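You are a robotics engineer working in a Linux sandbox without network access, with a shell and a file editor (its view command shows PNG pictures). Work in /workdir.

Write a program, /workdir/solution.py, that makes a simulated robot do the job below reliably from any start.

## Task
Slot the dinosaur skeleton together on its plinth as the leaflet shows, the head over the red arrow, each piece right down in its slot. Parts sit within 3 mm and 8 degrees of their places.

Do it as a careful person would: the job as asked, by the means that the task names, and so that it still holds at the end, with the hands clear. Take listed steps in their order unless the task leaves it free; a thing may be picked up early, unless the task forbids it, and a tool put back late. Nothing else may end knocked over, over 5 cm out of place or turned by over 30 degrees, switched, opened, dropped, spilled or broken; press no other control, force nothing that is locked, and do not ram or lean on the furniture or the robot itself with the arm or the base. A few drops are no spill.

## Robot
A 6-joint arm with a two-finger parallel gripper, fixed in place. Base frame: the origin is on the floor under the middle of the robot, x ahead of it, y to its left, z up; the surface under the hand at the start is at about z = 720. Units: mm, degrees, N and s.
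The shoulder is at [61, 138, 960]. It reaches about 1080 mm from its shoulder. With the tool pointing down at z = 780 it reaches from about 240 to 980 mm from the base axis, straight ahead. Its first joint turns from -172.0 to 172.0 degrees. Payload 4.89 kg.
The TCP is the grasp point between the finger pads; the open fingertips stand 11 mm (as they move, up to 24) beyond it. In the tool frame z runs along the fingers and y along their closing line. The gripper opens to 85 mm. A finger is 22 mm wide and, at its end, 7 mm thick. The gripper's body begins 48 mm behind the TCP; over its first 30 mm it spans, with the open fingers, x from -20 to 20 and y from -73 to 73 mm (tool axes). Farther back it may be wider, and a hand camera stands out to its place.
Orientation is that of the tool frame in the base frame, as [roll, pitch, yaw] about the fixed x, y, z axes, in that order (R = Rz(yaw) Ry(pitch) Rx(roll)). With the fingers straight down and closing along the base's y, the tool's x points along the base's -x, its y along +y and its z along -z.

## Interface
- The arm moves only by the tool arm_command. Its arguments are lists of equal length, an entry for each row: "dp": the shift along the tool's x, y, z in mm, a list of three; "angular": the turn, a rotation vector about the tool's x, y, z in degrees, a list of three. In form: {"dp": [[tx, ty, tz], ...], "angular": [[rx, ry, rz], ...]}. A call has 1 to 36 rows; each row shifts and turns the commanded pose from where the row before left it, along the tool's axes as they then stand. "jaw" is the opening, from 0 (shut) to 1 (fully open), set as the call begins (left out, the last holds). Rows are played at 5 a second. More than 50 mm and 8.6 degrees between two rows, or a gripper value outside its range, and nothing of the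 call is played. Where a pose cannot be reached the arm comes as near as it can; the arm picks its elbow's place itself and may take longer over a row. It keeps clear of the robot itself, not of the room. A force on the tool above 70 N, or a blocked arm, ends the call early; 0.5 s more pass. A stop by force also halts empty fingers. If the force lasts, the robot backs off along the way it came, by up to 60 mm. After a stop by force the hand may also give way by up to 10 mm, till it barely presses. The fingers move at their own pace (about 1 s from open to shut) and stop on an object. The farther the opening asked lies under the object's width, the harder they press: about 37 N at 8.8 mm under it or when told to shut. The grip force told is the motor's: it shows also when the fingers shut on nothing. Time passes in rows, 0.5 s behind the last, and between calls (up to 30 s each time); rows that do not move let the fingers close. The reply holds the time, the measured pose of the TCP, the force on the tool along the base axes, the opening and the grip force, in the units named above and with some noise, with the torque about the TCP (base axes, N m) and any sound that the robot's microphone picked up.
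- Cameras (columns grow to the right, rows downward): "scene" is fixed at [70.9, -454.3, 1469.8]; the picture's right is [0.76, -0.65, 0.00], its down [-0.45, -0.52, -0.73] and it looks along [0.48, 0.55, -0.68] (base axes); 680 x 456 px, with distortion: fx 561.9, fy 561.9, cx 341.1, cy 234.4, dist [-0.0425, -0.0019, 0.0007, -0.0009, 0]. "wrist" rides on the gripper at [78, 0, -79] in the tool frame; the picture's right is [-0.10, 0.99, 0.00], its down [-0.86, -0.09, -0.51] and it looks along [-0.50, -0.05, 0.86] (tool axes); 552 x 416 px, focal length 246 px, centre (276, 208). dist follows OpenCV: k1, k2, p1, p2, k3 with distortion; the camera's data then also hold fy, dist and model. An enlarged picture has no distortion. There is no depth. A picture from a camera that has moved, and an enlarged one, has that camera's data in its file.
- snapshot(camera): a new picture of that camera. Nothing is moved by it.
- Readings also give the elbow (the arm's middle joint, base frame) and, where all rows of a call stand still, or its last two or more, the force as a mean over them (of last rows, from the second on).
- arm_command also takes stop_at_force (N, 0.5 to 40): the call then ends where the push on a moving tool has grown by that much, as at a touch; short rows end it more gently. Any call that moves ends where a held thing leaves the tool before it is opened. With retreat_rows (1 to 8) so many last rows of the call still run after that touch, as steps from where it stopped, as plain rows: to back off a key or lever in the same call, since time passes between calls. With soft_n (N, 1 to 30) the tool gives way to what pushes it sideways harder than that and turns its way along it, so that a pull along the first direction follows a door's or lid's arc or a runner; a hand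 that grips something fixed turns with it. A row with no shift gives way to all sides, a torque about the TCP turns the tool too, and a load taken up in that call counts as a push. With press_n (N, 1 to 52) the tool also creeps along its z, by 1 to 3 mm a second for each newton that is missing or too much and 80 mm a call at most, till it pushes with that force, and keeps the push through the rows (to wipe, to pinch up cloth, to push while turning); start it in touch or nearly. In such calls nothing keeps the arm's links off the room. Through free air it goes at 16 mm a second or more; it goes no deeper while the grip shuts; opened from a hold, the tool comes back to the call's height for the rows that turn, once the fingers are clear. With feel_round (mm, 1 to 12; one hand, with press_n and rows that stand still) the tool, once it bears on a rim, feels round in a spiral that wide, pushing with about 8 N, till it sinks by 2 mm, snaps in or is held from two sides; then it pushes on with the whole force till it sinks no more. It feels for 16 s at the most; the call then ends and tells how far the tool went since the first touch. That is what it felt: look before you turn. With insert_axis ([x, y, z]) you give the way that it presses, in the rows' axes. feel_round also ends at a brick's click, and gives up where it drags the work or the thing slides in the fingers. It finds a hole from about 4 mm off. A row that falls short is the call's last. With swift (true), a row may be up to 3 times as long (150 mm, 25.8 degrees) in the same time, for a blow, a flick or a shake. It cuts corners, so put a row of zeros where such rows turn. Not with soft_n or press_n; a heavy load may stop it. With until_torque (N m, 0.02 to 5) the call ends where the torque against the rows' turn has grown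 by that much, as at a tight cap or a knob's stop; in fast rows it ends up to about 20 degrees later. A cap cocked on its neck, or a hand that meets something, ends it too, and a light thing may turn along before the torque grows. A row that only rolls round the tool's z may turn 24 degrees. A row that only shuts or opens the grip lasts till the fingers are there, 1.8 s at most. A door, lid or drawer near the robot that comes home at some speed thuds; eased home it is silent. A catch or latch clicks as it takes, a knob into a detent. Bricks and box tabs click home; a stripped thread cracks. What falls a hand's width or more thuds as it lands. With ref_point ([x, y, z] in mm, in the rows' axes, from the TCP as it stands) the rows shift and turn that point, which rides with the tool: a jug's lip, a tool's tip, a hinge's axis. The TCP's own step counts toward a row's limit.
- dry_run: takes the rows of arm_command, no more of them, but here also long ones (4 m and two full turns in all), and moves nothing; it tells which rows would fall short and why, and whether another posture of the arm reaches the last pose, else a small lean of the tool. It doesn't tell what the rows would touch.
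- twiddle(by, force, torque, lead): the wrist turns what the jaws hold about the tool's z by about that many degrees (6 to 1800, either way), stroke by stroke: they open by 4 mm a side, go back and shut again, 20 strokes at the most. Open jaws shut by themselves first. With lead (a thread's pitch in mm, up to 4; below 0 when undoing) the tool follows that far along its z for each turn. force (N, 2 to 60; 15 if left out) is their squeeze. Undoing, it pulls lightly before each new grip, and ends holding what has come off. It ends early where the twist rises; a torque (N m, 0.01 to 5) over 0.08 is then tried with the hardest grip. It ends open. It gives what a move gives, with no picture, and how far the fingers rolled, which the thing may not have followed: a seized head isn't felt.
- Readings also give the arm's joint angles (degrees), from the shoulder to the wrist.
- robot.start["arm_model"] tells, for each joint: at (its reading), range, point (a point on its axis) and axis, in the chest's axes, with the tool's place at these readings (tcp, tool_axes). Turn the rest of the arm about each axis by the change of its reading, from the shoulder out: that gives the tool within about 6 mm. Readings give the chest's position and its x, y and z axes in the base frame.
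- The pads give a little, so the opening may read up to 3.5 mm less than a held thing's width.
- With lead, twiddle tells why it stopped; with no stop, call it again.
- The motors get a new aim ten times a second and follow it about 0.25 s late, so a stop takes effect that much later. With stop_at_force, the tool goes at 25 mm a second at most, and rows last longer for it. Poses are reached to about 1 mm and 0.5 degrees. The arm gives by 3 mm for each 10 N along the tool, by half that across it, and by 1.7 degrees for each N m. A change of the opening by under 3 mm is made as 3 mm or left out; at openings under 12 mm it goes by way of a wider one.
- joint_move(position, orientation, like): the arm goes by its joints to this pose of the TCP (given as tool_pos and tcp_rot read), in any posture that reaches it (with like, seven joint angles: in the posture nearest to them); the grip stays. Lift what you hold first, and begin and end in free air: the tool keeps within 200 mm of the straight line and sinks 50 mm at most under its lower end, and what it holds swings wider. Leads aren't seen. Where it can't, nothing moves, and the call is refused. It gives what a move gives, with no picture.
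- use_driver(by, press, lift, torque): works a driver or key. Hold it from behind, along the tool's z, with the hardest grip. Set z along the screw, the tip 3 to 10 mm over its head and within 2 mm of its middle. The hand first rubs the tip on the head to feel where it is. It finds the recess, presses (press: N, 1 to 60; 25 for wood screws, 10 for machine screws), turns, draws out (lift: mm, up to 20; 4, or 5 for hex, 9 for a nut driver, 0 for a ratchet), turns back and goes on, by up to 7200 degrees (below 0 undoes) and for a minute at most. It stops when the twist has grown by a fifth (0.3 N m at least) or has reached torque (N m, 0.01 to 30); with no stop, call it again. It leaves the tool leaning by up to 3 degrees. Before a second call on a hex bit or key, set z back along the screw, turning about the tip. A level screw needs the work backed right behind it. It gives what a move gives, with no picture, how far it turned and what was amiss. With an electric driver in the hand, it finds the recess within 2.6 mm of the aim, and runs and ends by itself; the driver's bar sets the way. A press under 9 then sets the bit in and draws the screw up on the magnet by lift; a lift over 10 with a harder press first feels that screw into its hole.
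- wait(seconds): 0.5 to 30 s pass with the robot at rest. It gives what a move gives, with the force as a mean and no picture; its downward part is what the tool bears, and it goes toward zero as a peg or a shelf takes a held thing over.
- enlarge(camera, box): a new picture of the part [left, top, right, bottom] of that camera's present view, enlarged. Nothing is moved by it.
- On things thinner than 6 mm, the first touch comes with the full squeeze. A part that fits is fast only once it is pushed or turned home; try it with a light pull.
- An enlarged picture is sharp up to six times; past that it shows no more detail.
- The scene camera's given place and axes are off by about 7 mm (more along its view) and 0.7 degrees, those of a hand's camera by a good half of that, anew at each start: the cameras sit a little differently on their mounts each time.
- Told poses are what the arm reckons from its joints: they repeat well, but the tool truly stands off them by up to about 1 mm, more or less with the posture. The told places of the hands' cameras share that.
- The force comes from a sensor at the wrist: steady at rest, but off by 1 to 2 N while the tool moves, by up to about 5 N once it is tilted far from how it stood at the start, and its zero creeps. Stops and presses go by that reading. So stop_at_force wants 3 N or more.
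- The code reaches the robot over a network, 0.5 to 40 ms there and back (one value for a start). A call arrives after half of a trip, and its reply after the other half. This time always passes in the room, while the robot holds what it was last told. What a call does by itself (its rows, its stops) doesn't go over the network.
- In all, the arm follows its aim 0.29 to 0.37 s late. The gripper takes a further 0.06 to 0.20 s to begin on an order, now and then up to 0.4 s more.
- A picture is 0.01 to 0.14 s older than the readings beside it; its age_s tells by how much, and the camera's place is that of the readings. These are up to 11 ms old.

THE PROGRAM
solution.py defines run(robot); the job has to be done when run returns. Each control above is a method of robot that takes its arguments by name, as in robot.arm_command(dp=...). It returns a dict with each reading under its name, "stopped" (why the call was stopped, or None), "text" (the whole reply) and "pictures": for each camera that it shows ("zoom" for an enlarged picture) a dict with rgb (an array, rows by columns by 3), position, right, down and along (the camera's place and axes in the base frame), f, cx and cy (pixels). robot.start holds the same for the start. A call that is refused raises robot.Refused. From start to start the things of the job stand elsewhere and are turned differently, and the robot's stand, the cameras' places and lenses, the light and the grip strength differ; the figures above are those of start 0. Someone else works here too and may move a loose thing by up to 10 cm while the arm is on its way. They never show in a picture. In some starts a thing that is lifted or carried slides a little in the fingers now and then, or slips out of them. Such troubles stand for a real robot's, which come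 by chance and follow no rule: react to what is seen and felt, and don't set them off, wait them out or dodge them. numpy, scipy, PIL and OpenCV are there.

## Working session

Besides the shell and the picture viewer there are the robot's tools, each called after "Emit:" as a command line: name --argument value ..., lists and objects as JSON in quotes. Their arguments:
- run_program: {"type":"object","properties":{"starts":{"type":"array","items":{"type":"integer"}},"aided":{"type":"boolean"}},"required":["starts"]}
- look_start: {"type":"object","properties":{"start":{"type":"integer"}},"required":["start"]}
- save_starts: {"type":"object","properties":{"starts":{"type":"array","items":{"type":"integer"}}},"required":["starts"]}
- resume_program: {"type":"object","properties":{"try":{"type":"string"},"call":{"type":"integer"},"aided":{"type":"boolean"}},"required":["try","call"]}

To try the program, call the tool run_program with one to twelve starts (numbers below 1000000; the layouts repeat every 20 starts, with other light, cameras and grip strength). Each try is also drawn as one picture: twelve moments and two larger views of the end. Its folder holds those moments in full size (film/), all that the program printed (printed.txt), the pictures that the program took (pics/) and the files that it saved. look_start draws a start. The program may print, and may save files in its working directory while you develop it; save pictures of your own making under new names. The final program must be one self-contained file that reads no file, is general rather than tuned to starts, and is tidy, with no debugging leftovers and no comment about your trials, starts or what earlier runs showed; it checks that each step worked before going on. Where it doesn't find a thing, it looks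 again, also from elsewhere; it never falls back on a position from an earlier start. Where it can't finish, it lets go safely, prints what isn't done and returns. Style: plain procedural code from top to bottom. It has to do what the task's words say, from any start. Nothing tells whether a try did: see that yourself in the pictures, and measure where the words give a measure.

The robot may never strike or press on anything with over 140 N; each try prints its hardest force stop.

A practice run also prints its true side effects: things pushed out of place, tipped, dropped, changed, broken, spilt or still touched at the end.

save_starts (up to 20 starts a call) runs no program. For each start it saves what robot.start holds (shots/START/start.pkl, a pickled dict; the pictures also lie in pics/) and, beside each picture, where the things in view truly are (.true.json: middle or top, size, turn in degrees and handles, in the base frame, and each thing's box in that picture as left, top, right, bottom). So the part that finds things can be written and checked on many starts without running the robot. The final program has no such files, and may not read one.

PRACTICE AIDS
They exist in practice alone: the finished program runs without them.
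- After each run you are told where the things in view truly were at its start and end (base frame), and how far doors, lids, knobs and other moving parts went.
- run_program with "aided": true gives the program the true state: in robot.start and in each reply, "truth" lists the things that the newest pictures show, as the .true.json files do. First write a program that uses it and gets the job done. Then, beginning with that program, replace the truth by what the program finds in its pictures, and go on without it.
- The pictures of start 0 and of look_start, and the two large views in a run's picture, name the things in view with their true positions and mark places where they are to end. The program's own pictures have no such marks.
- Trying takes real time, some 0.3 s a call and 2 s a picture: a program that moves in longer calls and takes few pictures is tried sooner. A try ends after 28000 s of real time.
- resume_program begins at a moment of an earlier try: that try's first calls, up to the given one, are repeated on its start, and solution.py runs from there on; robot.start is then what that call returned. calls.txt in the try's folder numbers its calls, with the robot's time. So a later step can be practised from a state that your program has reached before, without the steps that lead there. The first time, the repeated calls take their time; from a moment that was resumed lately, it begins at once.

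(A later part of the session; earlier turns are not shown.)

```bash
cd /workdir && cat src/00_head.py; cut -c1-140 src/10_models.py | head -50; cat src/20_geom.py src/30_vision.py
```

```text
"""Slots the dinosaur skeleton together on its plinth.

Every part of the kit is a flat plate of known outline, so each is found and measured by fitting its
edges in the pictures. The plinth gives the kit's size and calibrates both cameras. Poses are 4 x 4
matrices in the base frame; units are mm, degrees and N.
"""
from itertools import product

import cv2
import numpy as np
from scipy.spatial.transform import Rotation

# Outlines of the kit's plates in mm at nominal size. The cross pieces are symmetric: their right
# halves are given, with y up from the foot.
HALF_OUTLINES = {
    "foreleg": """
        12.5,73 21.2,53.9 19.3,30.6 16.4,17.5 16.3,1.4 17.8,0 34.1,0 35.6,1.4 35.7,17 31.7,30.7
        38.5,53.8 35.7,78.8 21.3,103.9 11.7,105.9 5.2,105.7 3.2,102.6 3.2,92.4""",
    "hind leg": """
        15.5,73.1 29.8,54 27.9,31 25,17.4 25,1.9 26.2,0 42.9,0 44.4,1.5 44.3,17.7 40.4,30.8
        47.2,54 44.4,79 26.5,104 12.7,105.9 5.2,105.9 3.2,102.9 3.2,92.6""",
    "large rib": """
        3.2,60.6 3.2,50.1 5.1,47.1 10.4,47.2 11.5,48.4 12.1,54.7 14.2,55.1 20.8,50.4 27.7,42.5
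        31.8,34.9 35.2,24.6 36.9,12.5 35.9,1.3 37.1,0 43.4,0 44.7,1.4 45.4,13.9 43.7,27.8
        39.2,41.8 32.1,53.9 23.8,62.5 12.1,69.7 11.4,72.1 8.5,73 7.6,85.7 3.7,89.5""",
    "medium rib": """
        3.2,49.9 3.2,39.5 5.1,36.5 10,36.5 11.4,37.5 11.7,42.9 14,43.7 18.8,39.9 24.2,32.7
        27.9,24.2 29.4,16.9 29.7,9.6 28.6,1.3 30.2,0 36.5,0 37.8,1.6 38.7,12.3 37.1,24.6 33.7,35.4
        27.5,46 20.7,52.8 12.1,58.4 11.4,61 8.8,62.5 7.4,74.6 4.4,78.7""",
    "small rib": """
        3.2,38.4 3.2,27.9 5.1,25 10.3,25 11.4,26 11.8,29.7 14.1,30.5 16.7,27.8 20,22.2 21.8,15.5
        21.9,8.1 20.4,1.4 21.7,0 28.3,0 29.8,1.3 30.9,11 29.9,21.3 26.2,31.6 20.9,39.2 12,46.5
        11.5,49.3 8.7,51 7.9,63.5 4,67.4""",
    "tail bone": """
        3.2,12.5 3.2,2.9 5.2,0 11.4,0 12.6,1.3 12.6,12.5 19.6,18.8 19.2,20.9 8.5,25.6 6.7,36.6
        2.8,39.5""",
    "frill": """
        3.2,14.5 3.2,2.9 5.2,0 18.5,0 19.9,2.7 25.7,6.3 31.3,11.4 35.8,17.9 38.2,24.6 42.7,26.4
        44.8,29.9 43.6,34.7 37.9,37.9 36.7,41.8 39.6,46.2 38.6,51 34.2,53.4 29.3,52.1 25.2,56.4
        24.7,62.3 21.1,65.2 16.8,64.8 13.8,62 6.5,63.7 5,67.2 1.5,69.4""",
    "horns": """
        3.2,12.3 3.2,2.8 5.1,0 13.2,0 15.2,17 23.8,32.3 25.7,52.2 24.7,53.2 21.3,53.3 14.7,35.6
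        5.5,27.5""",
}
# The backbone has x toward the head and its origin midway between the ends of its two leg slots.
BACKBONE_OUTLINE = """
    -207.2,-27.8 -206.2,-28.8 -182.6,-28.8 -142.3,-20.6 -106.4,-14.3 -82.2,-13.5 -80.2,-10.4
    -80.2,0.1 -73.9,0.1 -73.9,-9.8 -72.7,-12.4 -39.2,-4.8 -0.1,1 39.1,-4.8 72.7,-12.4 73.9,-10.4
    73.9,0 80.1,0 80.3,-10.6 82.1,-13.3 102,-13.4 125.8,-25 148.5,-28.8 182.8,-28.9 188.5,-22.1
    176.3,-17.6 176.5,-15.4 187.3,-15.6 195.7,-20.3 197.8,-19.5 195.2,-6 182.8,5.7 179.4,25.7
    177.8,26 170.3,10.7 163.5,9.8 149,16.5 141.4,17.7 140,15.6 139.9,6.6 133.5,6.7 133.5,15.3
    131.2,19.1 125.1,20.1 115,19.7 113,16.9 112.9,8 106.6,8 106.6,16.7 104.8,19.2 100,19.3 78,21.9
    57.1,26.9 56.3,25.4 56.2,16.8 49.9,16.7 49.7,25.1 47.2,29.5 36.9,32.1 35.1,29.8 34.9,20.9
    28.7,20.9 28.6,29.6 26.2,33 15.5,34.2 14,31.9 13.9,23 7.7,23 7.5,32.1 5.7,34.8 -0.1,35.2
    -5.5,34.9 -7.2,32.3 -7,23.3 -13.3,23.3 -13.5,32 -15.3,34.4 -26.3,33.6 -28.4,30.4 -28.6,21.8
    -34.9,21.7 -35.2,30.5 -36.5,33 -47.5,30.7 -49.6,26.7 -49.8,18.1 -56.2,17.9 -56,26.3 -57.3,28.4
    -75.9,24.6 -98.1,18.4 -100.7,14 -100.9,5.6 -107.2,5.5 -107.2,13.6 -109.5,15.5 -123.5,11.4
    -126,6.3 -126,-1.9 -132.4,-1.8 -132.3,6.6 -133.5,8.4 -148.5,3.8 -150.9,-1.5 -150.9,-9.9
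    -157.5,-9.9 -157.5,-1.1 -158.5,0.3 -182.7,-7.7 -207.1,-23.1"""
THICKNESS = 5.97
PLINTH_SIZE = (260.0, 120.3, 19.4)
PLINTH_SLOTS = ((77.0, 6.4, 71.9), (-77.0, 6.4, 89.2))  # place along the plinth, width, length
ARROW = ((95.7, -19.1), (124.4, 0.0), (95.7, 19.1))
PLINTH_SLOT_DEPTH = 13.2
LEGS, LEG_PLACE = ("foreleg", "hind leg"), 77.0
JOINT_DEPTH = 27.0  # how far two slotted plates slide into one another, at most
HOVER = JOINT_DEPTH + 14  # how far over its seat a piece is held to be measured
# The leaflet's order, with each piece's place along the skeleton.
STEPS = (("foreleg", 77.0), ("hind leg", -77.0), ("backbone", 0.0), ("large rib", -10.3),
         ("large rib", 10.7), ("medium rib", -31.8), ("medium rib", 31.8), ("small rib", -52.9),
         ("small rib", 53.0), ("tail bone", -104.0), ("tail bone", -129.2), ("tail bone", -154.2),
         ("frill", 109.8), ("horns", 136.7))
# Where the fingertips may take each kind of piece, in its outline's axes.
GRIPS = {"foreleg": [(0, 80)], "hind leg": [(0, 80)], "backbone": [(15, 7)],
         "large rib": [(0, 76.5)], "medium rib": [(0, 66)], "small rib": [(0, 55)],
         "tail bone": [(0, 28.5)], "frill": [(0, 44)], "horns": [(14, 30), (-14, 30)]}
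# Where a fallen piece may be pinched by its edges: x, y, the closing line's angle, and the width.
PINCHES = {"foreleg": [(28.3, 57, 15, 19), (26, 19, 0, 19), (16, 89, 90, 33)],
           "hind leg": [(37.3, 56, 10, 19), (34.6, 19, 0, 19), (14, 89, 90, 33)],
           "backbone": [(0, 17, 90, 35), (42, 13, 81, 36), (-42, 13, 99, 37), (92, 3, 88, 34),
                        (-92, 3, 97, 34)],
           "large rib": [(0, 83, 0, 16), (39, 27, 15, 9)],
           "medium rib": [(0, 72.3, 0, 16), (32.5, 24, 15, 9)],
           "small rib": [(0, 61, 0, 16), (26, 14, 5, 9)],
           "tail bone": [(0, 19, 0, 39), (0, 20, 90, 40)],
           "frill": [(0, 47, 0, 79), (0, 35, 90, 70), (1.3, 32.6, 59, 76)],
           "horns": [(0, 44, 0, 50), (0, 8, 0, 29)]}
# How a piece may be put down to be taken anew: cost, tilt from lying flat, and roll in its plane.
# It stands, rights itself, lies flat, or falls flat.
RESTING_POSTURES = ((0, 90, 0), (8, 90, 20), (8, 90, -20), (15, 0, 0), (15, 180, 0), (25, 50, 90),
                    (25, 50, -90), (25, 50, 180), (25, 130, 90), (25, 130, -90), (25, 130, 180))
STEEPEST_LEAN = 57.0  # of the tool from the vertical
LANES = (-155.0, 105.0)  # across the board: the ways past the racks and the skeleton
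CARRYING_HEIGHT = 30.0
LEAFLET_FOOT = 180.0  # across the board; the leaflet leans back from there
PLINTH_TOP_GUESS = 746.0
RACK_HEIGHT = 17.0
BOARD_SIZE = (320.0, 790.0)  # across and along, at most
SKELETON_HEIGHT = 160.0
HEAVIEST_LOAD = 3.0  # more than any piece weighs, and less than the plinth
ARM_GIVE = 0.4  # mm for each newton along the tool
COLOURS = {  # hue from, hue to, saturation from, saturation to
    "foreleg": (120, 205, 0.17, 1), "hind leg": (60, 135, 0.27, 1), "backbone": (11, 58, 0.2, 0.8),
    "large rib": (-20, 24, 0.45, 1), "medium rib": (3, 36, 0.55, 1), "small rib": (21, 64, 0.5, 1),
    "frill": (177, 250, 0.22, 1), "horns": (6, 80, 0.02, 0.66), "tail bone": (250, 370, 0.22, 0.75),
}
# The grid over the board on which loose pieces are looked for, in the work frame, and the
# directions of edge that are told apart there.
GRID_CORNER, GRID_CELL, GRID_SIZE = (-240, -495, -12), 3.0, (160, 331, 60)
TANGENTS = np.array([way / np.linalg.norm(way)
                     for way in np.array([*np.ndindex(3, 3, 3)])[:13] - 1])
LEAST_MERIT, CLEAR_MERIT = 0.74, 0.85  # of a fit that is believed, and of one beyond doubt
PROBE_WEIGHTS = np.repeat([1 / 90, 0.35 / 30, -0.3 / 30], [90, 30, 30])  # rim, face, surroundings

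X, Y, Z = np.eye(3)


# ---------------------------------------------------------------- poses

def pose(axes=np.eye(3), origin=(0, 0, 0)):
    matrix = np.eye(4)
    matrix[:3, :3], matrix[:3, 3] = axes, origin
    return matrix


def shift(*vector):
    return pose(origin=vector)


def turn(vector):
    return pose(Rotation.from_rotvec(vector, degrees=True).as_matrix())


def inverse(matrix):
    return pose(matrix[:3, :3].T, -matrix[:3, :3].T @ matrix[:3, 3])


def apply(matrix, points):
    return np.asarray(points) @ matrix[:3, :3].T + matrix[:3, 3]


def turn_of(matrix):
    return Rotation.from_matrix(matrix[:3, :3]).as_rotvec(degrees=True)


def nudged(matrix, change, pivot=np.zeros(3)):
    """The pose shifted by change[:3] and turned by change[3:] about a pivot, in its own axes."""
    return matrix @ shift(*(pivot + change[:3])) @ turn(change[3:]) @ shift(*-pivot)


def gap_between(first, second):
    """How much two poses differ: millimetres of shift and degrees of turn together."""
    step = inverse(first) @ second
    return np.linalg.norm([*step[:3, 3], *turn_of(step)])


def unit(vectors):
    return vectors / np.maximum(np.linalg.norm(vectors, axis=-1, keepdims=True), 1e-9)


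def heading(vector):
    return np.degrees(np.arctan2(vector[1], vector[0]))


def wrapped(angle):
    return (angle + 180) % 360 - 180


def pointing_down(position, yaw):
    """A tool pose with the fingers down; the hand camera then looks toward the heading yaw."""
    return shift(*position) @ turn(yaw * Z) @ pose(np.diag([-1.0, 1.0, -1.0]))


# ---------------------------------------------------------------- shapes

def parse_outline(text):
    return np.array([pair.split(",") for pair in text.split()], float)


def rectangle(middle_x, length, width):
    return np.array([(-1, -1), (1, -1), (1, 1), (-1, 1)]) * (length / 2, width / 2) + (middle_x, 0)


def inside(shape, points):
    """Which of the points (x, y) lie within a plate's outline."""
    a, b = shape["sides"]
    x, y = points[:, :1], points[:, 1:2]
    spans = (a[:, 1] > y) != (b[:, 1] > y)
    cut = a[:, 0] + (y - a[:, 1]) * (b[:, 0] - a[:, 0]) / (b[:, 1] - a[:, 1] + 1e-12)
    return (spans & (x < cut)).sum(1) % 2 == 1


def crossings(kind, x):
    """The heights at which a piece's outline crosses the vertical at x."""
    a, b = KIT[kind]["sides"]
    spans = (a[:, 0] > x) != (b[:, 0] > x)
    a, b = a[spans], b[spans]
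    return a[:, 1] + (x - a[:, 0]) * (b[:, 1] - a[:, 1]) / (b[:, 0] - a[:, 0])


def make_shape(loops, thickness, marks=(), spacing=1.5, bevel=0.14):
    """A plate between z = -thickness / 2 and +thickness / 2, with sample points on its edges.

    The first loop runs anticlockwise and holes clockwise; marks are printed on the +z face. An edge
    sample is a point, its tangent and the normals of the two faces that meet there.
    """
    half, edges = thickness / 2, []
    for number, loop in enumerate([*loops, *marks]):
        corners = np.c_[loop, np.zeros(len(loop))]
        sides = np.roll(corners, -1, 0) - corners
        normals = np.cross(unit(sides), Z)
        for corner, side, normal, before in zip(corners, sides, normals, np.roll(normals, 1, 0)):
            count = round(np.linalg.norm(side) / spacing)
            for point in corner + np.outer((np.arange(count) + 0.5) / max(count, 1), side):
                if number >= len(loops):
                    edges.append((point + half * Z, unit(side), Z, Z))
                else:
                    edges += [(point + half * face - bevel * (face + normal), unit(side), face,
                               normal) for face in (Z, -Z)]
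            if number < len(loops) and np.cross(before, normal)[2] > 0:
                edges += [(corner + z * half * Z, Z, before, normal) for z in (-0.4, 0.4)]
    shape = {"half": half, "edges": np.array(edges), "outline": loops[0],
             "sides": (np.vstack(loops), np.vstack([np.roll(loop, -1, 0) for loop in loops])),
             "low": loops[0].min(0), "high": loops[0].max(0)}
    evenly = np.outer(np.arange(1500), (0.7548777, 0.5698403)) % 1
    points = shape["low"] + evenly * (shape["high"] - shape["low"])
    deep = np.all([inside(shape, points + 1.5 * way[:2]) for way in (X, -X, Y, -Y)], 0)
    shape["face"] = np.c_[points, np.zeros(len(points))][deep][:150]
    return shape


def make_kit():
    kit = {"backbone": make_shape([parse_outline(BACKBONE_OUTLINE)], THICKNESS, spacing=2.0)}
    for kind, text in HALF_OUTLINES.items():
        right = parse_outline(text)
        kit[kind] = make_shape([np.vstack([right, right[::-1] * (-1, 1)])], THICKNESS)
    slots = [rectangle(*slot)[::-1] for slot in PLINTH_SLOTS]
    kit["plinth"] = make_shape([rectangle(0, *PLINTH_SIZE[:2]), *slots], PLINTH_SIZE[2],
                               [np.array(ARROW)], spacing=3.0, bevel=0)
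    return kit


KIT = make_kit()


def hidden_by(shape, placing, points, eye):
    """Which points a plate hides from the eye; placing maps the plate's axes to the base frame."""
    back = np.linalg.inv(placing)
    start = apply(back, points)
    ray = apply(back, eye) - start + 1e-9
    bounds = np.array([[*shape["low"] - 1, -shape["half"]], [*shape["high"] + 1, shape["half"]]])
    cuts = (bounds[:, None] - start) / ray
    near, far = np.maximum(cuts.min(0).max(1), 0), np.minimum(cuts.max(0).min(1), 1)
    hidden = near < far
    if hidden.any():
        first = (start + ray * near[:, None])[hidden, :2]
        run = (ray * (far - near)[:, None])[hidden, None, :2]
        a, b = shape["sides"]
        side, gap = b - a, a - first[:, None]
        cross = run[..., 0] * side[:, 1] - run[..., 1] * side[:, 0] + 1e-12
        on_run = (gap[..., 0] * side[:, 1] - gap[..., 1] * side[:, 0]) / cross
        on_side = (gap[..., 0] * run[..., 1] - gap[..., 1] * run[..., 0]) / cross
        crossed = (abs(on_run - 0.5) < 0.5) & (abs(on_side - 0.5) < 0.5)
        hidden[hidden] = crossed.any(1) | inside(shape, first)
    return hidden


def fingertip_reach(opening):
    """How far the fingertips stand beyond the TCP: they swing on links as the jaws open."""
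    return np.sqrt(57.2 ** 2 - (opening / 2 - 5.5) ** 2) - 33.0


def plate(loop, thickness):
    return {"half": thickness / 2, "low": np.min(loop, 0), "high": np.max(loop, 0),
            "sides": (np.array(loop), np.roll(loop, -1, 0))}


def hand_plates(tool, opening, margin):
    """The gripper as a few plates, each with its placing."""
    side = opening / 2 - 0.3 * margin
    tip = fingertip_reach(opening) + margin
    pad, finger = side + 7 + 1.3 * margin, side + 13.5 + 1.3 * margin
    parts = [([(side, tip), (side, tip - 39), (pad, tip - 39), (pad, tip)], 22),
             ([(pad, tip - 6), (pad, tip - 45), (finger, tip - 45), (finger, tip - 8)], 16),
             ([(side, tip - 38), (3, -95), (21, -95), (finger + 1, tip - 38)], 39),
             ([(finger, tip - 38), (30, -90), (side + 62, -70), (side + 31, tip - 46)], 27),
             ([(0, -48), (0, -300), (45, -300), (45, -80), (22, -48)], 42),
             ([(0, -90), (0, -300), (45, -300), (45, -90)], 90)]
    return [(plate(loop, width + 2 * margin), tool @ pose(np.c_[way * Y, Z, way * X]))
            for loop, width in parts for way in (1, -1)]


def arm_plates(tool, opening, margin):
    """The gripper, its camera and the arm's wrist as plates, each with its placing."""
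    wrist = apply(tool, -242 * Z)
    outward = (wrist - 60 * X)[:2]
    bearing = heading(outward) - np.degrees(np.arcsin(min(131 / np.linalg.norm(outward), 1)))
    left = apply(turn(bearing * Z), Y)
    back = unit(np.cross(left, tool[:3, 2]))
    return hand_plates(tool, opening, margin) + [
        (plate(rectangle(20, 164 + 2 * margin, 40 + 2 * margin), 52 + 2 * margin),
         tool @ shift(0, 0, -100)),
        (plate(rectangle(100, 130, 250), 130),
         pose(np.c_[back, left, np.cross(back, left)], wrist - 65 * left))]
# ---------------------------------------------------------------- pictures

def told_pose(picture):
    u, _, v = np.linalg.svd(np.array([picture[axis] for axis in ("right", "down", "along")]).T)
    return pose(u @ v, picture["position"])


def make_view(picture, mount, tool, opening):
    """A picture with what is needed to measure in it; mount corrects its camera's told pose."""
    rgb = np.asarray(picture["rgb"], np.uint8)
    tone = cv2.GaussianBlur(60 * np.log(np.float32(rgb) + 45), (0, 0), 0.8)
    noise = np.median(np.linalg.norm(tone[:, 2:] - tone[:, :-2], axis=2)) / 2
    return {"rgb": rgb, "tone": tone, "noise": max(noise, 0.15), "told": told_pose(picture),
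            "mount": mount, "f": picture["f"], "tool": tool,
            "centre": np.array([picture["cx"], picture["cy"]]) - 0.5,
            "hand": hand_plates(tool, opening, 1.5)}


def camera_pose(view):
    return view["told"] @ view["mount"]["pose"]


def project(view, points):
    """Pixels and depths of points in the base frame."""
    seen = apply(inverse(camera_pose(view)), points)
    depth = np.maximum(seen[..., 2], 1.0)
    return seen[..., :2] / depth[..., None] * view["f"] + view["centre"], depth


def in_picture(view, pixels, margin=3):
    rows, columns = view["rgb"].shape[:2]
    return ((pixels >= margin) & (pixels < (columns - 1 - margin, rows - 1 - margin))).all(-1)


def read_pixels(image, pixels):
    pixels = pixels.astype(np.float32)
    return cv2.remap(image, pixels[..., 0], pixels[..., 1], cv2.INTER_LINEAR,
                     borderMode=cv2.BORDER_REPLICATE)


def look_up(image, pixels, *layer):
    """The values at the nearest pixels; the border's stand for all that lie outside."""
    columns = np.clip(pixels[..., 0] + 0.5, 0, image.shape[1] - 1).astype(int)
    rows = np.clip(pixels[..., 1] + 0.5, 0, image.shape[0] - 1).astype(int)
    return image[(rows, columns, *layer)]


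def direction_bin(x, y):
    return np.round(np.arctan2(y, x) * 12 / np.pi).astype(int) % 12


def edge_distances(view):
    """For twelve directions of an edge's normal, the distance to such an edge in 1/5 pixels."""
    if "distances" not in view:
        dx, dy = (cv2.Sobel(view["tone"], cv2.CV_32F, *way) / 8 for way in ((1, 0), (0, 1)))
        xx, yy, xy = (dx * dx).sum(2), (dy * dy).sum(2), (dx * dy).sum(2)
        angle = np.arctan2(2 * xy, xx - yy) / 2
        strength = 20 * np.sqrt(np.hypot(xx - yy, 2 * xy)) / view["noise"]
        gx, gy = strength * np.cos(angle), strength * np.sin(angle)
        edges = cv2.Canny(gx.astype(np.int16), gy.astype(np.int16), 55, 90, L2gradient=True) > 0
        bins = direction_bin(gx, gy)
        view["distances"] = np.full((*edges.shape, 12), 255, np.uint8)
        for k in range(12):
            others = np.uint8(~(edges & ((bins - k + 1) % 12 <= 2)))
            distances = cv2.distanceTransform(others, cv2.DIST_L2, 3)[1:-1, 1:-1]
            view["distances"][1:-1, 1:-1, k] = np.minimum(5 * distances + 0.5, 255)
    return view["distances"]


# ---------------------------------------------------------------- fitting plates to pictures

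def placing_of(job, body, view):
    """Maps a body's nominal outline to the base frame. A held body's pose is in the tool frame."""
    place = view["tool"] @ body["pose"] if body.get("held") else body["pose"]
    return place @ np.diag([job["scale"]] * 3 + [1])


def unhidden(job, body, view, points):
    """Which points of a body lie in the picture, clear of the hand and of all known bodies."""
    eye = camera_pose(view)[:3, 3]
    clear = in_picture(view, project(view, points)[0])
    if not body.get("held"):
        clear &= points[:, 2] > body.get("hidden below", -np.inf)
    bodies = [body] + [other for other in job["skeleton"] + job["loose"]
                       if other is not body and not other["kind"] == body["kind"] == "plinth"]
    plates = [(KIT[other["kind"]], placing_of(job, other, view)) for other in bodies]
    for shape, placing in plates + view["hand"]:
        clear[clear] = ~hidden_by(shape, placing, points[clear], eye)
    return clear


def visible_edges(job, body, view):
    """A body's edge samples that show in a view: points, pixels, normals, depths, silhouette."""
    placing = placing_of(job, body, view)
    points, tangents, first, second = KIT[body["kind"]]["edges"].transpose(1, 0, 2)
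    to_eye = unit(apply(np.linalg.inv(placing), camera_pose(view)[:3, 3]) - points)
    facing = np.c_[(to_eye * first).sum(1), (to_eye * second).sum(1)]
    silhouette = facing[:, 0] * facing[:, 1] < 0
    pixels, depth = project(view, apply(placing, points))
    along = project(view, apply(placing, points + tangents))[0] - pixels
    per_mm = view["f"] / depth
    narrowest = facing.min(1) * 2 * KIT[body["kind"]]["half"] * per_mm
    keep = silhouette | ((narrowest > 3) & (tangents[:, 2] == 0))
    keep &= np.linalg.norm(along, axis=1) > 0.3 * per_mm
    if body["kind"] == "plinth":
        keep &= first[:, 2] > 0
    keep[keep] = unhidden(job, body, view, apply(placing, points + 0.25 * (first + second))[keep])
    normals = unit(along[:, ::-1] * (1, -1))
    return points[keep], pixels[keep], normals[keep], depth[keep], silhouette[keep]


def match_edges(job, body, view, reach):
    """Pairs each visible edge sample with the likeliest edge within reach pixels of it."""
    points, pixels, normals, _, silhouette = visible_edges(job, body, view)
    offsets, found = np.zeros(len(points)), np.zeros(len(points), bool)
    if len(points):
        steps = np.arange(-reach - 1, reach + 1.01, 0.5)
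        line = pixels[:, None] + normals[:, None] * steps[:, None]
        along = (normals[:, ::-1] * (1, -1))[:, None]
        profile = sum(read_pixels(view["tone"], line + k * along) for k in (-1.5, 0, 1.5)) / 3
        slope = np.linalg.norm(profile[:, 2:] - profile[:, :-2], axis=2)
        left, middle, right = slope[:, :-2], slope[:, 1:-1], slope[:, 2:]
        peaks = (middle > left) & (middle >= right) & (middle > 2.2 * view["noise"])
        merit = peaks * np.sqrt(middle) * np.exp(-(steps[2:-2] / reach) ** 2)
        best = np.arange(len(points)), merit.argmax(1)
        bend = np.minimum((left - 2 * middle + right)[best], -1e-6)
        offsets, found = steps[2:-2][best[1]] + 0.25 * (left - right)[best] / bend, peaks[best]
    return {"body": body, "view": view, "points": points[found], "normals": normals[found],
            "pixels": (pixels + normals * offsets[:, None])[found],
            "offsets": np.where(found, offsets, np.inf), "silhouette": silhouette}


def free(node, spread, pivot=np.zeros(3)):
    """Frees a body's or a mount's pose for a fit, with the expected error in its own axes."""
    return {"node": node, "start": node["pose"].copy(), "spread": np.array(spread, float),
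            "pivot": np.array(pivot, float)}


def solve(job, matches, freedoms, softness=1.0, fit_scale=False):
    """Robust least squares on matched edges; changes the freed poses and, if asked, the scale."""
    size = 6 * len(freedoms) + 1
    prior = np.r_[np.concatenate([f["spread"] for f in freedoms]), 0.05 if fit_scale else 1e-7]
    for _ in range(4):
        normal = np.diag(prior ** -2)
        pull = np.zeros(size)
        for k, freedom in enumerate(freedoms):
            moved, pivot = inverse(freedom["start"]) @ freedom["node"]["pose"], freedom["pivot"]
            pull[6 * k:6 * k + 6] = -np.r_[apply(moved, pivot) - pivot, turn_of(moved)]
        pull = normal @ pull
        for match in matches:
            body, view, normals = match["body"], match["view"], match["normals"]
            to_camera = inverse(camera_pose(view)) @ placing_of(job, body, view)
            seen = apply(to_camera, match["points"])
            ray, per_mm = seen[:, :2] / seen[:, 2:], view["f"] / seen[:, 2]
            error = ((match["pixels"] - ray * view["f"] - view["centre"]) * normals).sum(1)
            in_camera = np.c_[normals, -(normals * ray).sum(1)] * per_mm[:, None]
            in_body = in_camera @ to_camera[:3, :3] / job["scale"]
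            rows = np.zeros((len(error), size))
            rows[:, -1] = (in_body * match["points"]).sum(1)
            for k, freedom in enumerate(freedoms):
                if freedom["node"] is body:
                    arm = match["points"] * job["scale"] - freedom["pivot"]
                    rows[:, 6 * k:6 * k + 6] = np.c_[in_body, np.radians(np.cross(arm, in_body))]
                elif freedom["node"] is view["mount"]:
                    twist = np.radians(np.cross(seen, in_camera))
                    rows[:, 6 * k:6 * k + 6] = -np.c_[in_camera, twist]
            noise = np.hypot(0.4, 0.1 * per_mm) * softness
            weight = 1 / (noise ** 2 + error ** 2) / 4
            normal += rows.T @ (rows * weight[:, None])
            pull += rows.T @ (weight * error)
        change = np.linalg.solve(normal, pull)
        job["scale"] += change[-1]
        for k, freedom in enumerate(freedoms):
            node = freedom["node"]
            node["pose"] = nudged(node["pose"], change[6 * k:6 * k + 6], freedom["pivot"])
    return np.linalg.inv(normal)


def refine(job, bodies, views, freedoms, reaches=(4, 3, 2, 2), fit_scale=False):
    for reach in reaches:
        matches = [match_edges(job, body, view, reach) for body in bodies for view in views]
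        covariance = solve(job, matches, freedoms, reach / 2, fit_scale)
    return covariance


def support(job, body, views, slack=0.2):
    """The share of a body's visible edges that lie within slack mm of the pictures' edges."""
    hits = total = 0
    for view in views:
        depth = project(view, placing_of(job, body, view)[:3, 3])[1]
        tolerance = min(np.hypot(0.8, slack * view["f"] / depth), 3)
        match = match_edges(job, body, view, round(tolerance) + 1)
        weight = np.where(match["silhouette"], 1.0, 0.4)
        hits += weight[abs(match["offsets"]) < tolerance].sum()
        total += weight.sum()
    return hits / (total + 5)


def align(job, body, views, span, pivot=np.zeros(3), count=3000):
    """Moves a body, by up to span in its own axes, to where its edges best meet the pictures'."""
    random, span = np.random.default_rng(0), np.array(span, float)
    samples = []
    for view in views:
        points, _, normals, depth, _ = visible_edges(job, body, view)
        if len(points) > 10:
            some = random.permutation(len(points))[:160]
            samples.append((view, points[some] * job["scale"] - pivot,
                            direction_bin(*normals[some].T), view["f"] / depth.mean()))
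    if not samples:
        return

    def misfit(changes, share):
        turns = Rotation.from_rotvec(changes[:, 3:], degrees=True).as_matrix()
        cost = 0
        for view, points, bins, per_mm in samples:
            moved = points @ turns.transpose(0, 2, 1) + (changes[:, :3] + pivot)[:, None]
            pixels = project(view, apply(placing_of(job, body, view), moved / job["scale"]))[0]
            cap = 1.5 + 0.3 * share * span[:3].max() * per_mm
            gaps = np.float32(look_up(edge_distances(view), pixels, bins)) / 5
            cost = cost + np.minimum(gaps / cap, 1).sum(1)
        return cost

    best = np.zeros((1, 6))
    for share in (1, 0.3, 0.12, 0.05):
        changes = best[random.integers(len(best), size=count)]
        changes = np.vstack([best, changes + share * span * random.uniform(-1, 1, (count, 6))])
        cost = np.concatenate([misfit(batch, share) for batch in np.array_split(changes, 12)])
        best = changes[np.argsort(cost)[:round(30 * share) + 2]]
    body["pose"] = nudged(body["pose"], best[0], pivot)
```

```bash
cd /workdir && cat src/40_robot.py src/50_calib.py src/90_run.py
```

```text
# ---------------------------------------------------------------- the robot

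def tool_pose(job):
    reading = job["reading"]
    axes = Rotation.from_euler("xyz", reading["tcp_rot"], degrees=True).as_matrix()
    return pose(axes, reading["tool_pos"])


def tool_yaw(tool):
    """The heading of a tool pose, whatever its lean."""
    axes = tool[:3, :3] * (-1, 1, -1)
    return np.degrees(np.arctan2(axes[1, 0] - axes[0, 1], axes[0, 0] + axes[1, 1]))


def path_between(start, end, step, twist=8):
    """Poses from start to end, eased at both ends. The wrist never turns through the back."""
    yaws = tool_yaw(start), tool_yaw(end)
    first, last = (turn(-yaw * Z) @ pose(tool[:3, :3]) for yaw, tool in zip(yaws, (start, end)))
    lean, run = turn_of(inverse(first) @ last), end[:3, 3] - start[:3, 3]
    angle = abs(yaws[1] - yaws[0]) + np.linalg.norm(lean)
    count = max(int(np.ceil(max(np.linalg.norm(run) / step, angle / twist))), 1)
    slow = step < 10 or (count < 2 and np.linalg.norm(run) < 10)
    paces = [1] * count if slow else [0.4] + [1] * (count - 1) + [0.45, 0.15]
    return [shift(*(start[:3, 3] + share * run)) @ turn((yaws[0] + share * (yaws[1] - yaws[0])) * Z)
            @ first @ turn(share * lean) for share in np.cumsum(paces) / count]


def rows_of(poses):
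    steps = [inverse(before) @ after for before, after in zip(poses, poses[1:])]
    return {"dp": [step[:3, 3].tolist() for step in steps],
            "angular": [turn_of(step).tolist() for step in steps]}


def in_reach(job, *targets):
    """Whether the arm could go through these poses."""
    poses = [tool_pose(job)]
    for target in targets:
        path = path_between(poses[-1], target, 40)
        poses += [path[(len(path) - 1) * third // 3] for third in (1, 2, 3)]
    return "would fall short" not in job["robot"].dry_run(**rows_of(poses))["text"]


def move(job, *targets, step=40, settle=1, **options):
    """Moves the tool through the target poses; False if it was stopped or fell short."""
    poses = [tool_pose(job)]
    for target in targets:
        poses += path_between(poses[-1], target, step)
    poses += poses[-1:] * settle
    for first in range(0, len(poses) - 1, 36):
        job["reading"] = job["robot"].arm_command(**rows_of(poses[first:first + 37]), **options)
        if job["reading"]["stopped"] or "out of reach" in job["reading"]["text"]:
            if not job["reading"]["stopped"]: note("SHORT", [l for l in job["reading"]["text"].split("\n") if "out of reach" in l])  #D
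            return False
    return True


def move_by(job, vector, **options):
    return move(job, shift(*vector) @ tool_pose(job), **options)


def clear_height(job):
    """The height of the TCP at which the fingers pass over the finished skeleton."""
    return job["work"][2, 3] + SKELETON_HEIGHT * job["scale"] + 40


def travel(job, target, load=0.0, **options):
    """Goes to a pose up, across and down, with the fingers and their load clear of the skeleton.

    Where the arm does not reach so high with the tool leaning, the tool is righted on the way.
    """
    height = clear_height(job) + load
    if np.linalg.norm((target - tool_pose(job))[:2, 3]) < 3:
        return move(job, target, **options)
    for righted in (False, True):
        corners = [shift(0, 0, height - end[2, 3]) @ end for end in (tool_pose(job), target)
                   if end[2, 3] < height - 1]
        if righted:
            corners = [pointing_down(corner[:3, 3], tool_yaw(corner)) for corner in corners]
        arrived = move(job, *corners, target, **options)
        if arrived or job["reading"]["stopped"]:
            break
    return arrived


def set_jaws(job, opening):
    move(job, settle=2, jaw=opening / 85)


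def force_on(job):
    return np.array(job["reading"]["force"])


def look(job, camera, points=None, margin=15):
    """A new view, enlarged on the given points; None if they are not in the camera's field."""
    robot, tool, mount = job["robot"], tool_pose(job), job["mounts"][camera]
    whole = robot.start["pictures"][camera]
    size = np.array(whole["rgb"].shape[1::-1])
    if points is None:
        picture = dict(robot.snapshot(camera=camera)["pictures"][camera])
        if picture.get("dist") is not None:
            f, cx, cy = picture["f"], picture["cx"], picture["cy"]
            matrix = np.array([[f, 0, cx], [0, f, cy], [0, 0, 1]])
            picture["rgb"] = cv2.undistort(picture["rgb"], matrix, np.array(picture["dist"]))
    else:
        told = tool @ job["hand camera"] if camera == "wrist" else told_pose(whole)
        lens = {"told": told, "mount": mount, "f": whole["f"], "centre": (whole["cx"], whole["cy"])}
        pixels, depth = project(lens, points)
        border = margin * whole["f"] / depth.mean()
        low, high = np.clip([pixels.min(0) - border, pixels.max(0) + border], 0, size)
        if (high - low).min() < 8:
            return None
        least = max(1 / 6, whole["f"] / depth.mean() / 3)  # at most three pixels to the mm
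        span = size * min(max(*(high - low) / size, least), 0.95)
        corner = np.clip((low + high - span) / 2, 0, size - span)
        box = [int(value) for value in (*corner, *(corner + span))]
        picture = robot.enlarge(camera=camera, box=box)["pictures"]["zoom"]
    return make_view(picture, mount, tool, job["reading"]["opening"])


def corners_of(job, body):
    """The corners of a body's outline in the base frame."""
    outline = KIT[body["kind"]]["outline"]
    return apply(placing_of(job, body, {"tool": tool_pose(job)}), np.c_[outline, 0 * outline[:, 0]])


# ---------------------------------------------------------------- the plinth and the cameras

def plinth_guesses(view, top):
    """Likely poses of the plinth, from matching its pattern in the view as seen from above."""
    cell, corner = 4.0, np.array([50.0, -850.0])
    columns, rows = np.meshgrid(np.arange(290), np.arange(425))
    ground = np.dstack([corner[0] + cell * columns, corner[1] + cell * rows, 0 * rows + top])
    pixels = project(view, ground)[0]
    red, green, blue = np.log(read_pixels(np.float32(view["rgb"]), pixels) + 20).transpose(2, 0, 1)
    plan = np.dstack([green, 2 * (red - green), 2 * (green - blue)])
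    plan[~in_picture(view, pixels)] = plan.mean((0, 1))
    offsets = np.dstack([*np.meshgrid(*[np.arange(-42, 43) * cell] * 2), np.zeros((85, 85))])
    found = []
    for yaw in range(0, 360, 4):
        x, y, _ = apply(turn(-yaw * Z), offsets).transpose(2, 0, 1)
        beyond = np.maximum(abs(x) - PLINTH_SIZE[0] / 2, abs(y) - PLINTH_SIZE[1] / 2)
        pattern = np.where(beyond[..., None] < 0, (0.8, 0.2, 0.7), 0.0)
        for place, width, length in PLINTH_SLOTS:
            pattern[(abs(x - place) < width * 0.6) & (abs(y) < length / 2)] = (-0.2, 0.2, 0.5)
        pattern[(x > ARROW[0][0]) & (1.5 * abs(y) < ARROW[1][0] - x)] = (0.0, 1.8, 0.3)
        pattern = (pattern - pattern[beyond < 20].mean(0)) * (beyond < 20)[..., None]
        scores = cv2.matchTemplate(plan, pattern.astype(np.float32), cv2.TM_CCOEFF_NORMED)
        _, score, _, at = cv2.minMaxLoc(scores)
        middle = corner + cell * (np.array(at) + 42)
        found.append((score, shift(*middle, top - PLINTH_SIZE[2] / 2) @ turn(yaw * Z)))
    peaks = [found[k] for k in range(len(found))
             if found[k][0] >= max(found[(k + n) % len(found)][0] for n in range(-4, 5))]
    return [guess for _, guess in sorted(peaks, key=lambda peak: -peak[0])[:4]]


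def plinth_colour(job, plinth, view, points):
    """The median colour at some points of the plinth's top."""
    points = np.c_[points, np.full(len(points), PLINTH_SIZE[2] / 2)]
    pixels = project(view, apply(placing_of(job, plinth, view), points))[0]
    return np.median(look_up(view["rgb"], pixels), 0)


def fit_plinth(job, guess, view, span):
    """The plinth as one view alone places it, or None if it does not show there."""
    plinth = {"kind": "plinth", "pose": guess}
    align(job, plinth, [view], [span, span, span, 0, 0, 4], count=5000)
    refine(job, [plinth], [view], [free(plinth, [30, 30, 30, 1, 1, 3])], (8, 6, 4, 3, 2, 2))
    return plinth if support(job, plinth, [view]) > 0.6 else None


def spot_plinth(job, camera, top):
    """Looks for the plinth, with its red arrow, anywhere in a camera's field.

    One view cannot tell size from distance, so the plinth is taken to be at the height top.
    """
    whole = look(job, camera)
    for guess in plinth_guesses(whole, top):
        view = look(job, camera, corners_of(job, {"kind": "plinth", "pose": guess}), margin=50)
        plinth = view and fit_plinth(job, guess, view, 25)
        if plinth:
            arrow = np.mean(ARROW, 0) + 0.3 * (ARROW - np.mean(ARROW, 0))
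            here, there = (plinth_colour(job, plinth, view, way * arrow) + 5 for way in (1, -1))
            if here[0] / here[1] > 1.25 * there[0] / there[1]:
                eye, middle = camera_pose(view)[:3, 3], plinth["pose"][:3, 3]
                ratio = (eye[2] - top + PLINTH_SIZE[2] / 2) / (eye[2] - middle[2])
                plinth["pose"][:3, 3] = eye + ratio * (middle - eye)
                job["scale"] *= ratio
                return plinth
    return None


def find_plinth(job, top):
    """Finds the plinth with either camera, moving the arm about if it does not show."""
    for bearing in (None, 0, 30, -30):
        if bearing is not None:
            move(job, turn(bearing * Z) @ pointing_down((520, 0, top + 340), 0))
        for camera in ("scene", "wrist"):
            plinth = spot_plinth(job, camera, top)
            if plinth:
                return plinth
    return None


def work_frame(job):
    """A frame on the board under the plinth: x across it, away from the robot, and z up."""
    plinth = job["plinth"]["pose"]
    across = plinth[:3, 1] * np.sign(plinth[:2, 1] @ plinth[:2, 3])
    foot = plinth[:3, 3] - job["scale"] * PLINTH_SIZE[2] / 2 * Z
    return shift(*foot) @ turn(heading(across) * Z)


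def plinth_matches(job, views, span):
    """The plinth's edges in each view that shows it, wherever the camera's error puts them."""
    plinth = job["plinth"]
    fits = [(fit_plinth(job, plinth["pose"], view, span), view) for view in views if view]
    return [dict(match_edges(job, fit, view, 2), body=plinth) for fit, view in fits if fit]


def calibrate_hand_camera(job):
    """Finds the hand camera's mounting error, the plinth's pose and the kit's size together."""
    plinth, mount, work = job["plinth"], job["mounts"]["wrist"], work_frame(job)
    stations = [((0, 0, 240), 0, (0, 0)), ((0, 25, 175), 75, (0, 0)), ((0, 0, 190), 20, (20, 0)),
                ((25, 0, 190), 0, (0, 18)), ((-50, 0, 180), 0, (0, -18)),
                ((0, 0, 190), -20, (-20, 0)), ((0, -25, 175), -75, (0, 0)),
                ((0, 0, 150), 0, (0, 0))]
    views = []
    for position, yaw, lean in stations:
        move(job, work @ pointing_down(position, yaw) @ turn([*lean, 0]), settle=2)
        views.append(look(job, "wrist", corners_of(job, plinth), margin=30))
    matches = plinth_matches(job, views, 35)
    if len(matches) < 6:
        return False
    plinth["pose"] = shift(*plinth["pose"][:3, 3]) @ turn(heading(plinth["pose"][:3, 0]) * Z)
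    freedoms = [free(plinth, [50, 50, 50, 0.05, 0.05, 10]), free(mount, [8, 8, 8, 1, 1, 1])]
    for softness in (60, 15, 4):
        solve(job, matches, [dict(f, spread=f["spread"] * softness ** 0.5) for f in freedoms],
              softness, fit_scale=True)
    views = [match["view"] for match in matches]
    refine(job, [plinth], views, freedoms, fit_scale=True)
    return support(job, plinth, views) > 0.75


def calibrate_scene_camera(job, views):
    """Corrects the scene camera's pose so that it sees the plinth where the hand camera does."""
    plinth, mount = job["plinth"], job["mounts"]["scene"]
    matches = plinth_matches(job, views, 35)
    if not matches:
        return False
    freedoms = [free(mount, [10, 10, 15, 1, 1, 1])]
    for softness in (60, 15, 4):
        solve(job, matches, freedoms, softness)
    views = [match["view"] for match in matches]
    refine(job, [plinth], views, freedoms)
    return support(job, plinth, views) > 0.55




# ---------------------------------------------------------------- the job

def engaged(job, piece):
    """Whether a piece that was found loose stands in its own slot, if not yet right down."""
    aside, gap, astray = off_seat(job, piece)
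    axes = (inverse(seat_of(job, piece)) @ piece["pose"])[:3, :3]
    mouth = PLINTH_SLOT_DEPTH - 4 if piece["kind"] in LEGS else JOINT_DEPTH - 4
    square = axes[2, 2] if piece["kind"] == "backbone" else abs(axes[2, 2])
    return axes[1, 1] > 0.9 and square > 0.97 and gap < mouth and abs(aside) < 9 and abs(astray) < 4


def handle(job, piece):
    """Slots a loose piece in, or else puts it where it can be taken better; True if it is in."""
    grip = plan_grip(job, piece)
    if on_board(job, piece) and not upright(piece) and (not grip or len(job["failed grips"]) > 1):
        job["failed grips"] = []
        drag_clear(job, piece)
        return False
    if not (grip and fetch(job, piece, grip)):
        return False
    if not grip["final"]:
        put_down(job, piece, grip["place"], grip["opening"])
        return False
    if slot_in(job, piece):
        return True
    if holding(job, piece):
        place = parking_place(job, piece)
        over = shift(0, 0, CARRYING_HEIGHT) @ place @ inverse(piece["pose"])
        carry(job, piece, low_routes(job, piece, tool_pose(job), over)[0])
        put_down(job, piece, place, 22)
    else:
        piece.update(pose=tool_pose(job) @ piece["pose"], held=False)
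    if len(job["skeleton"]) > 3:
        settle_backbone(job, 1)
    return False


def parking_place(job, piece):
    """A free place on the board for a piece that is held upright over the skeleton."""
    spot = apply(job["work"], -125 * X) if piece["kind"] == "backbone" else job["spots"][0]
    foot = KIT[piece["kind"]]["low"][1] * job["scale"]
    return shift(*spot - foot * Z) @ squared(tool_pose(job) @ piece["pose"])


def join_skeleton(job, piece, found_in_slot):
    """Counts a piece that is in its slot with the skeleton; False if it is not right down there."""
    job["loose"] = without(job["loose"], piece)
    job["skeleton"].append(piece)
    measured = found_in_slot and piece["kind"] != "backbone"
    seen_home = measured and off_seat(job, piece)[1] < 1.5
    if measured and not seen_home:
        push_again(job, piece)
    if settle_piece(job, piece) or seen_home:
        note("DONE")  #D
        del piece["views"]
        return True
    job["skeleton"].pop()
    return False


def add_piece(job, kind, along):
    """Finds a piece of this kind and slots it in at its place; False if that cannot be done."""
    piece, job["failed grips"], misfits = None, [], 0
    for _ in range(20):
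        lost_at = piece and piece.get("last held at", piece["pose"][:3, 3])
        if not (piece and inspect(job, piece)):
            piece = find_piece(job, kind, along, lost_at)
        if not piece:
            break
        if len(job["skeleton"]) > 3 and not on_board(job, piece):
            hover_over(job, 0)
            follow_backbone(job, along, 10)
        found_in_slot = engaged(job, piece)
        if found_in_slot or handle(job, piece):
            if join_skeleton(job, piece, found_in_slot):
                return True
            misfits += 1
        if misfits == 3:
            break
    return False


def set_up(job):
    """Finds the plinth, calibrates the cameras on it and finds the pieces; False if that fails."""
    for _ in range(3):
        job.update(scale=1.0, mounts={"wrist": {"pose": pose()}, "scene": {"pose": pose()}})
        job["plinth"] = find_plinth(job, PLINTH_TOP_GUESS)
        if job["plinth"] and calibrate_hand_camera(job):
            job.update(work=work_frame(job), skeleton=[job["plinth"]])
            take_stock(job)
            note("scale", 1000 * job["scale"], "permille", job["scene usable"], six(job["plinth"]["pose"]))  #D
            return True
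        move(job, pointing_down((450, 0, PLINTH_TOP_GUESS + 340), 0))
    return False


def leave(job):
    """Sets down whatever is still in the fingers, and lifts the hand clear."""
    if job["reading"]["gripper_force"] > 10 and job["reading"]["opening"] > 2:
        move_by(job, (job["work"][2, 3] + 25 - tool_pose(job)[2, 3]) * Z, step=4, stop_at_force=4)
        withdraw(job, min(job["reading"]["opening"] + 12, 85))
    move_by(job, (clear_height(job) + 60 - tool_pose(job)[2, 3]) * Z)


def run(robot):
    job = {"robot": robot, "reading": robot.start, "skeleton": [], "loose": [],
           "random": np.random.default_rng(0)}
    globals()["JOB"] = job  #D
    job["hand camera"] = inverse(tool_pose(job)) @ told_pose(robot.start["pictures"]["wrist"])
    steps = list(STEPS)
    try:
        if set_up(job):
            while steps and add_piece(job, *steps[0]):
                steps.pop(0)
        else:
            print("The plinth could not be found and measured.")
    except robot.Refused as refusal:
        print("The robot refused a call:", refusal)
    if job["skeleton"]:
        leave(job)
    if steps:
        print("Not slotted in:", ", ".join(kind for kind, _ in steps))
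```

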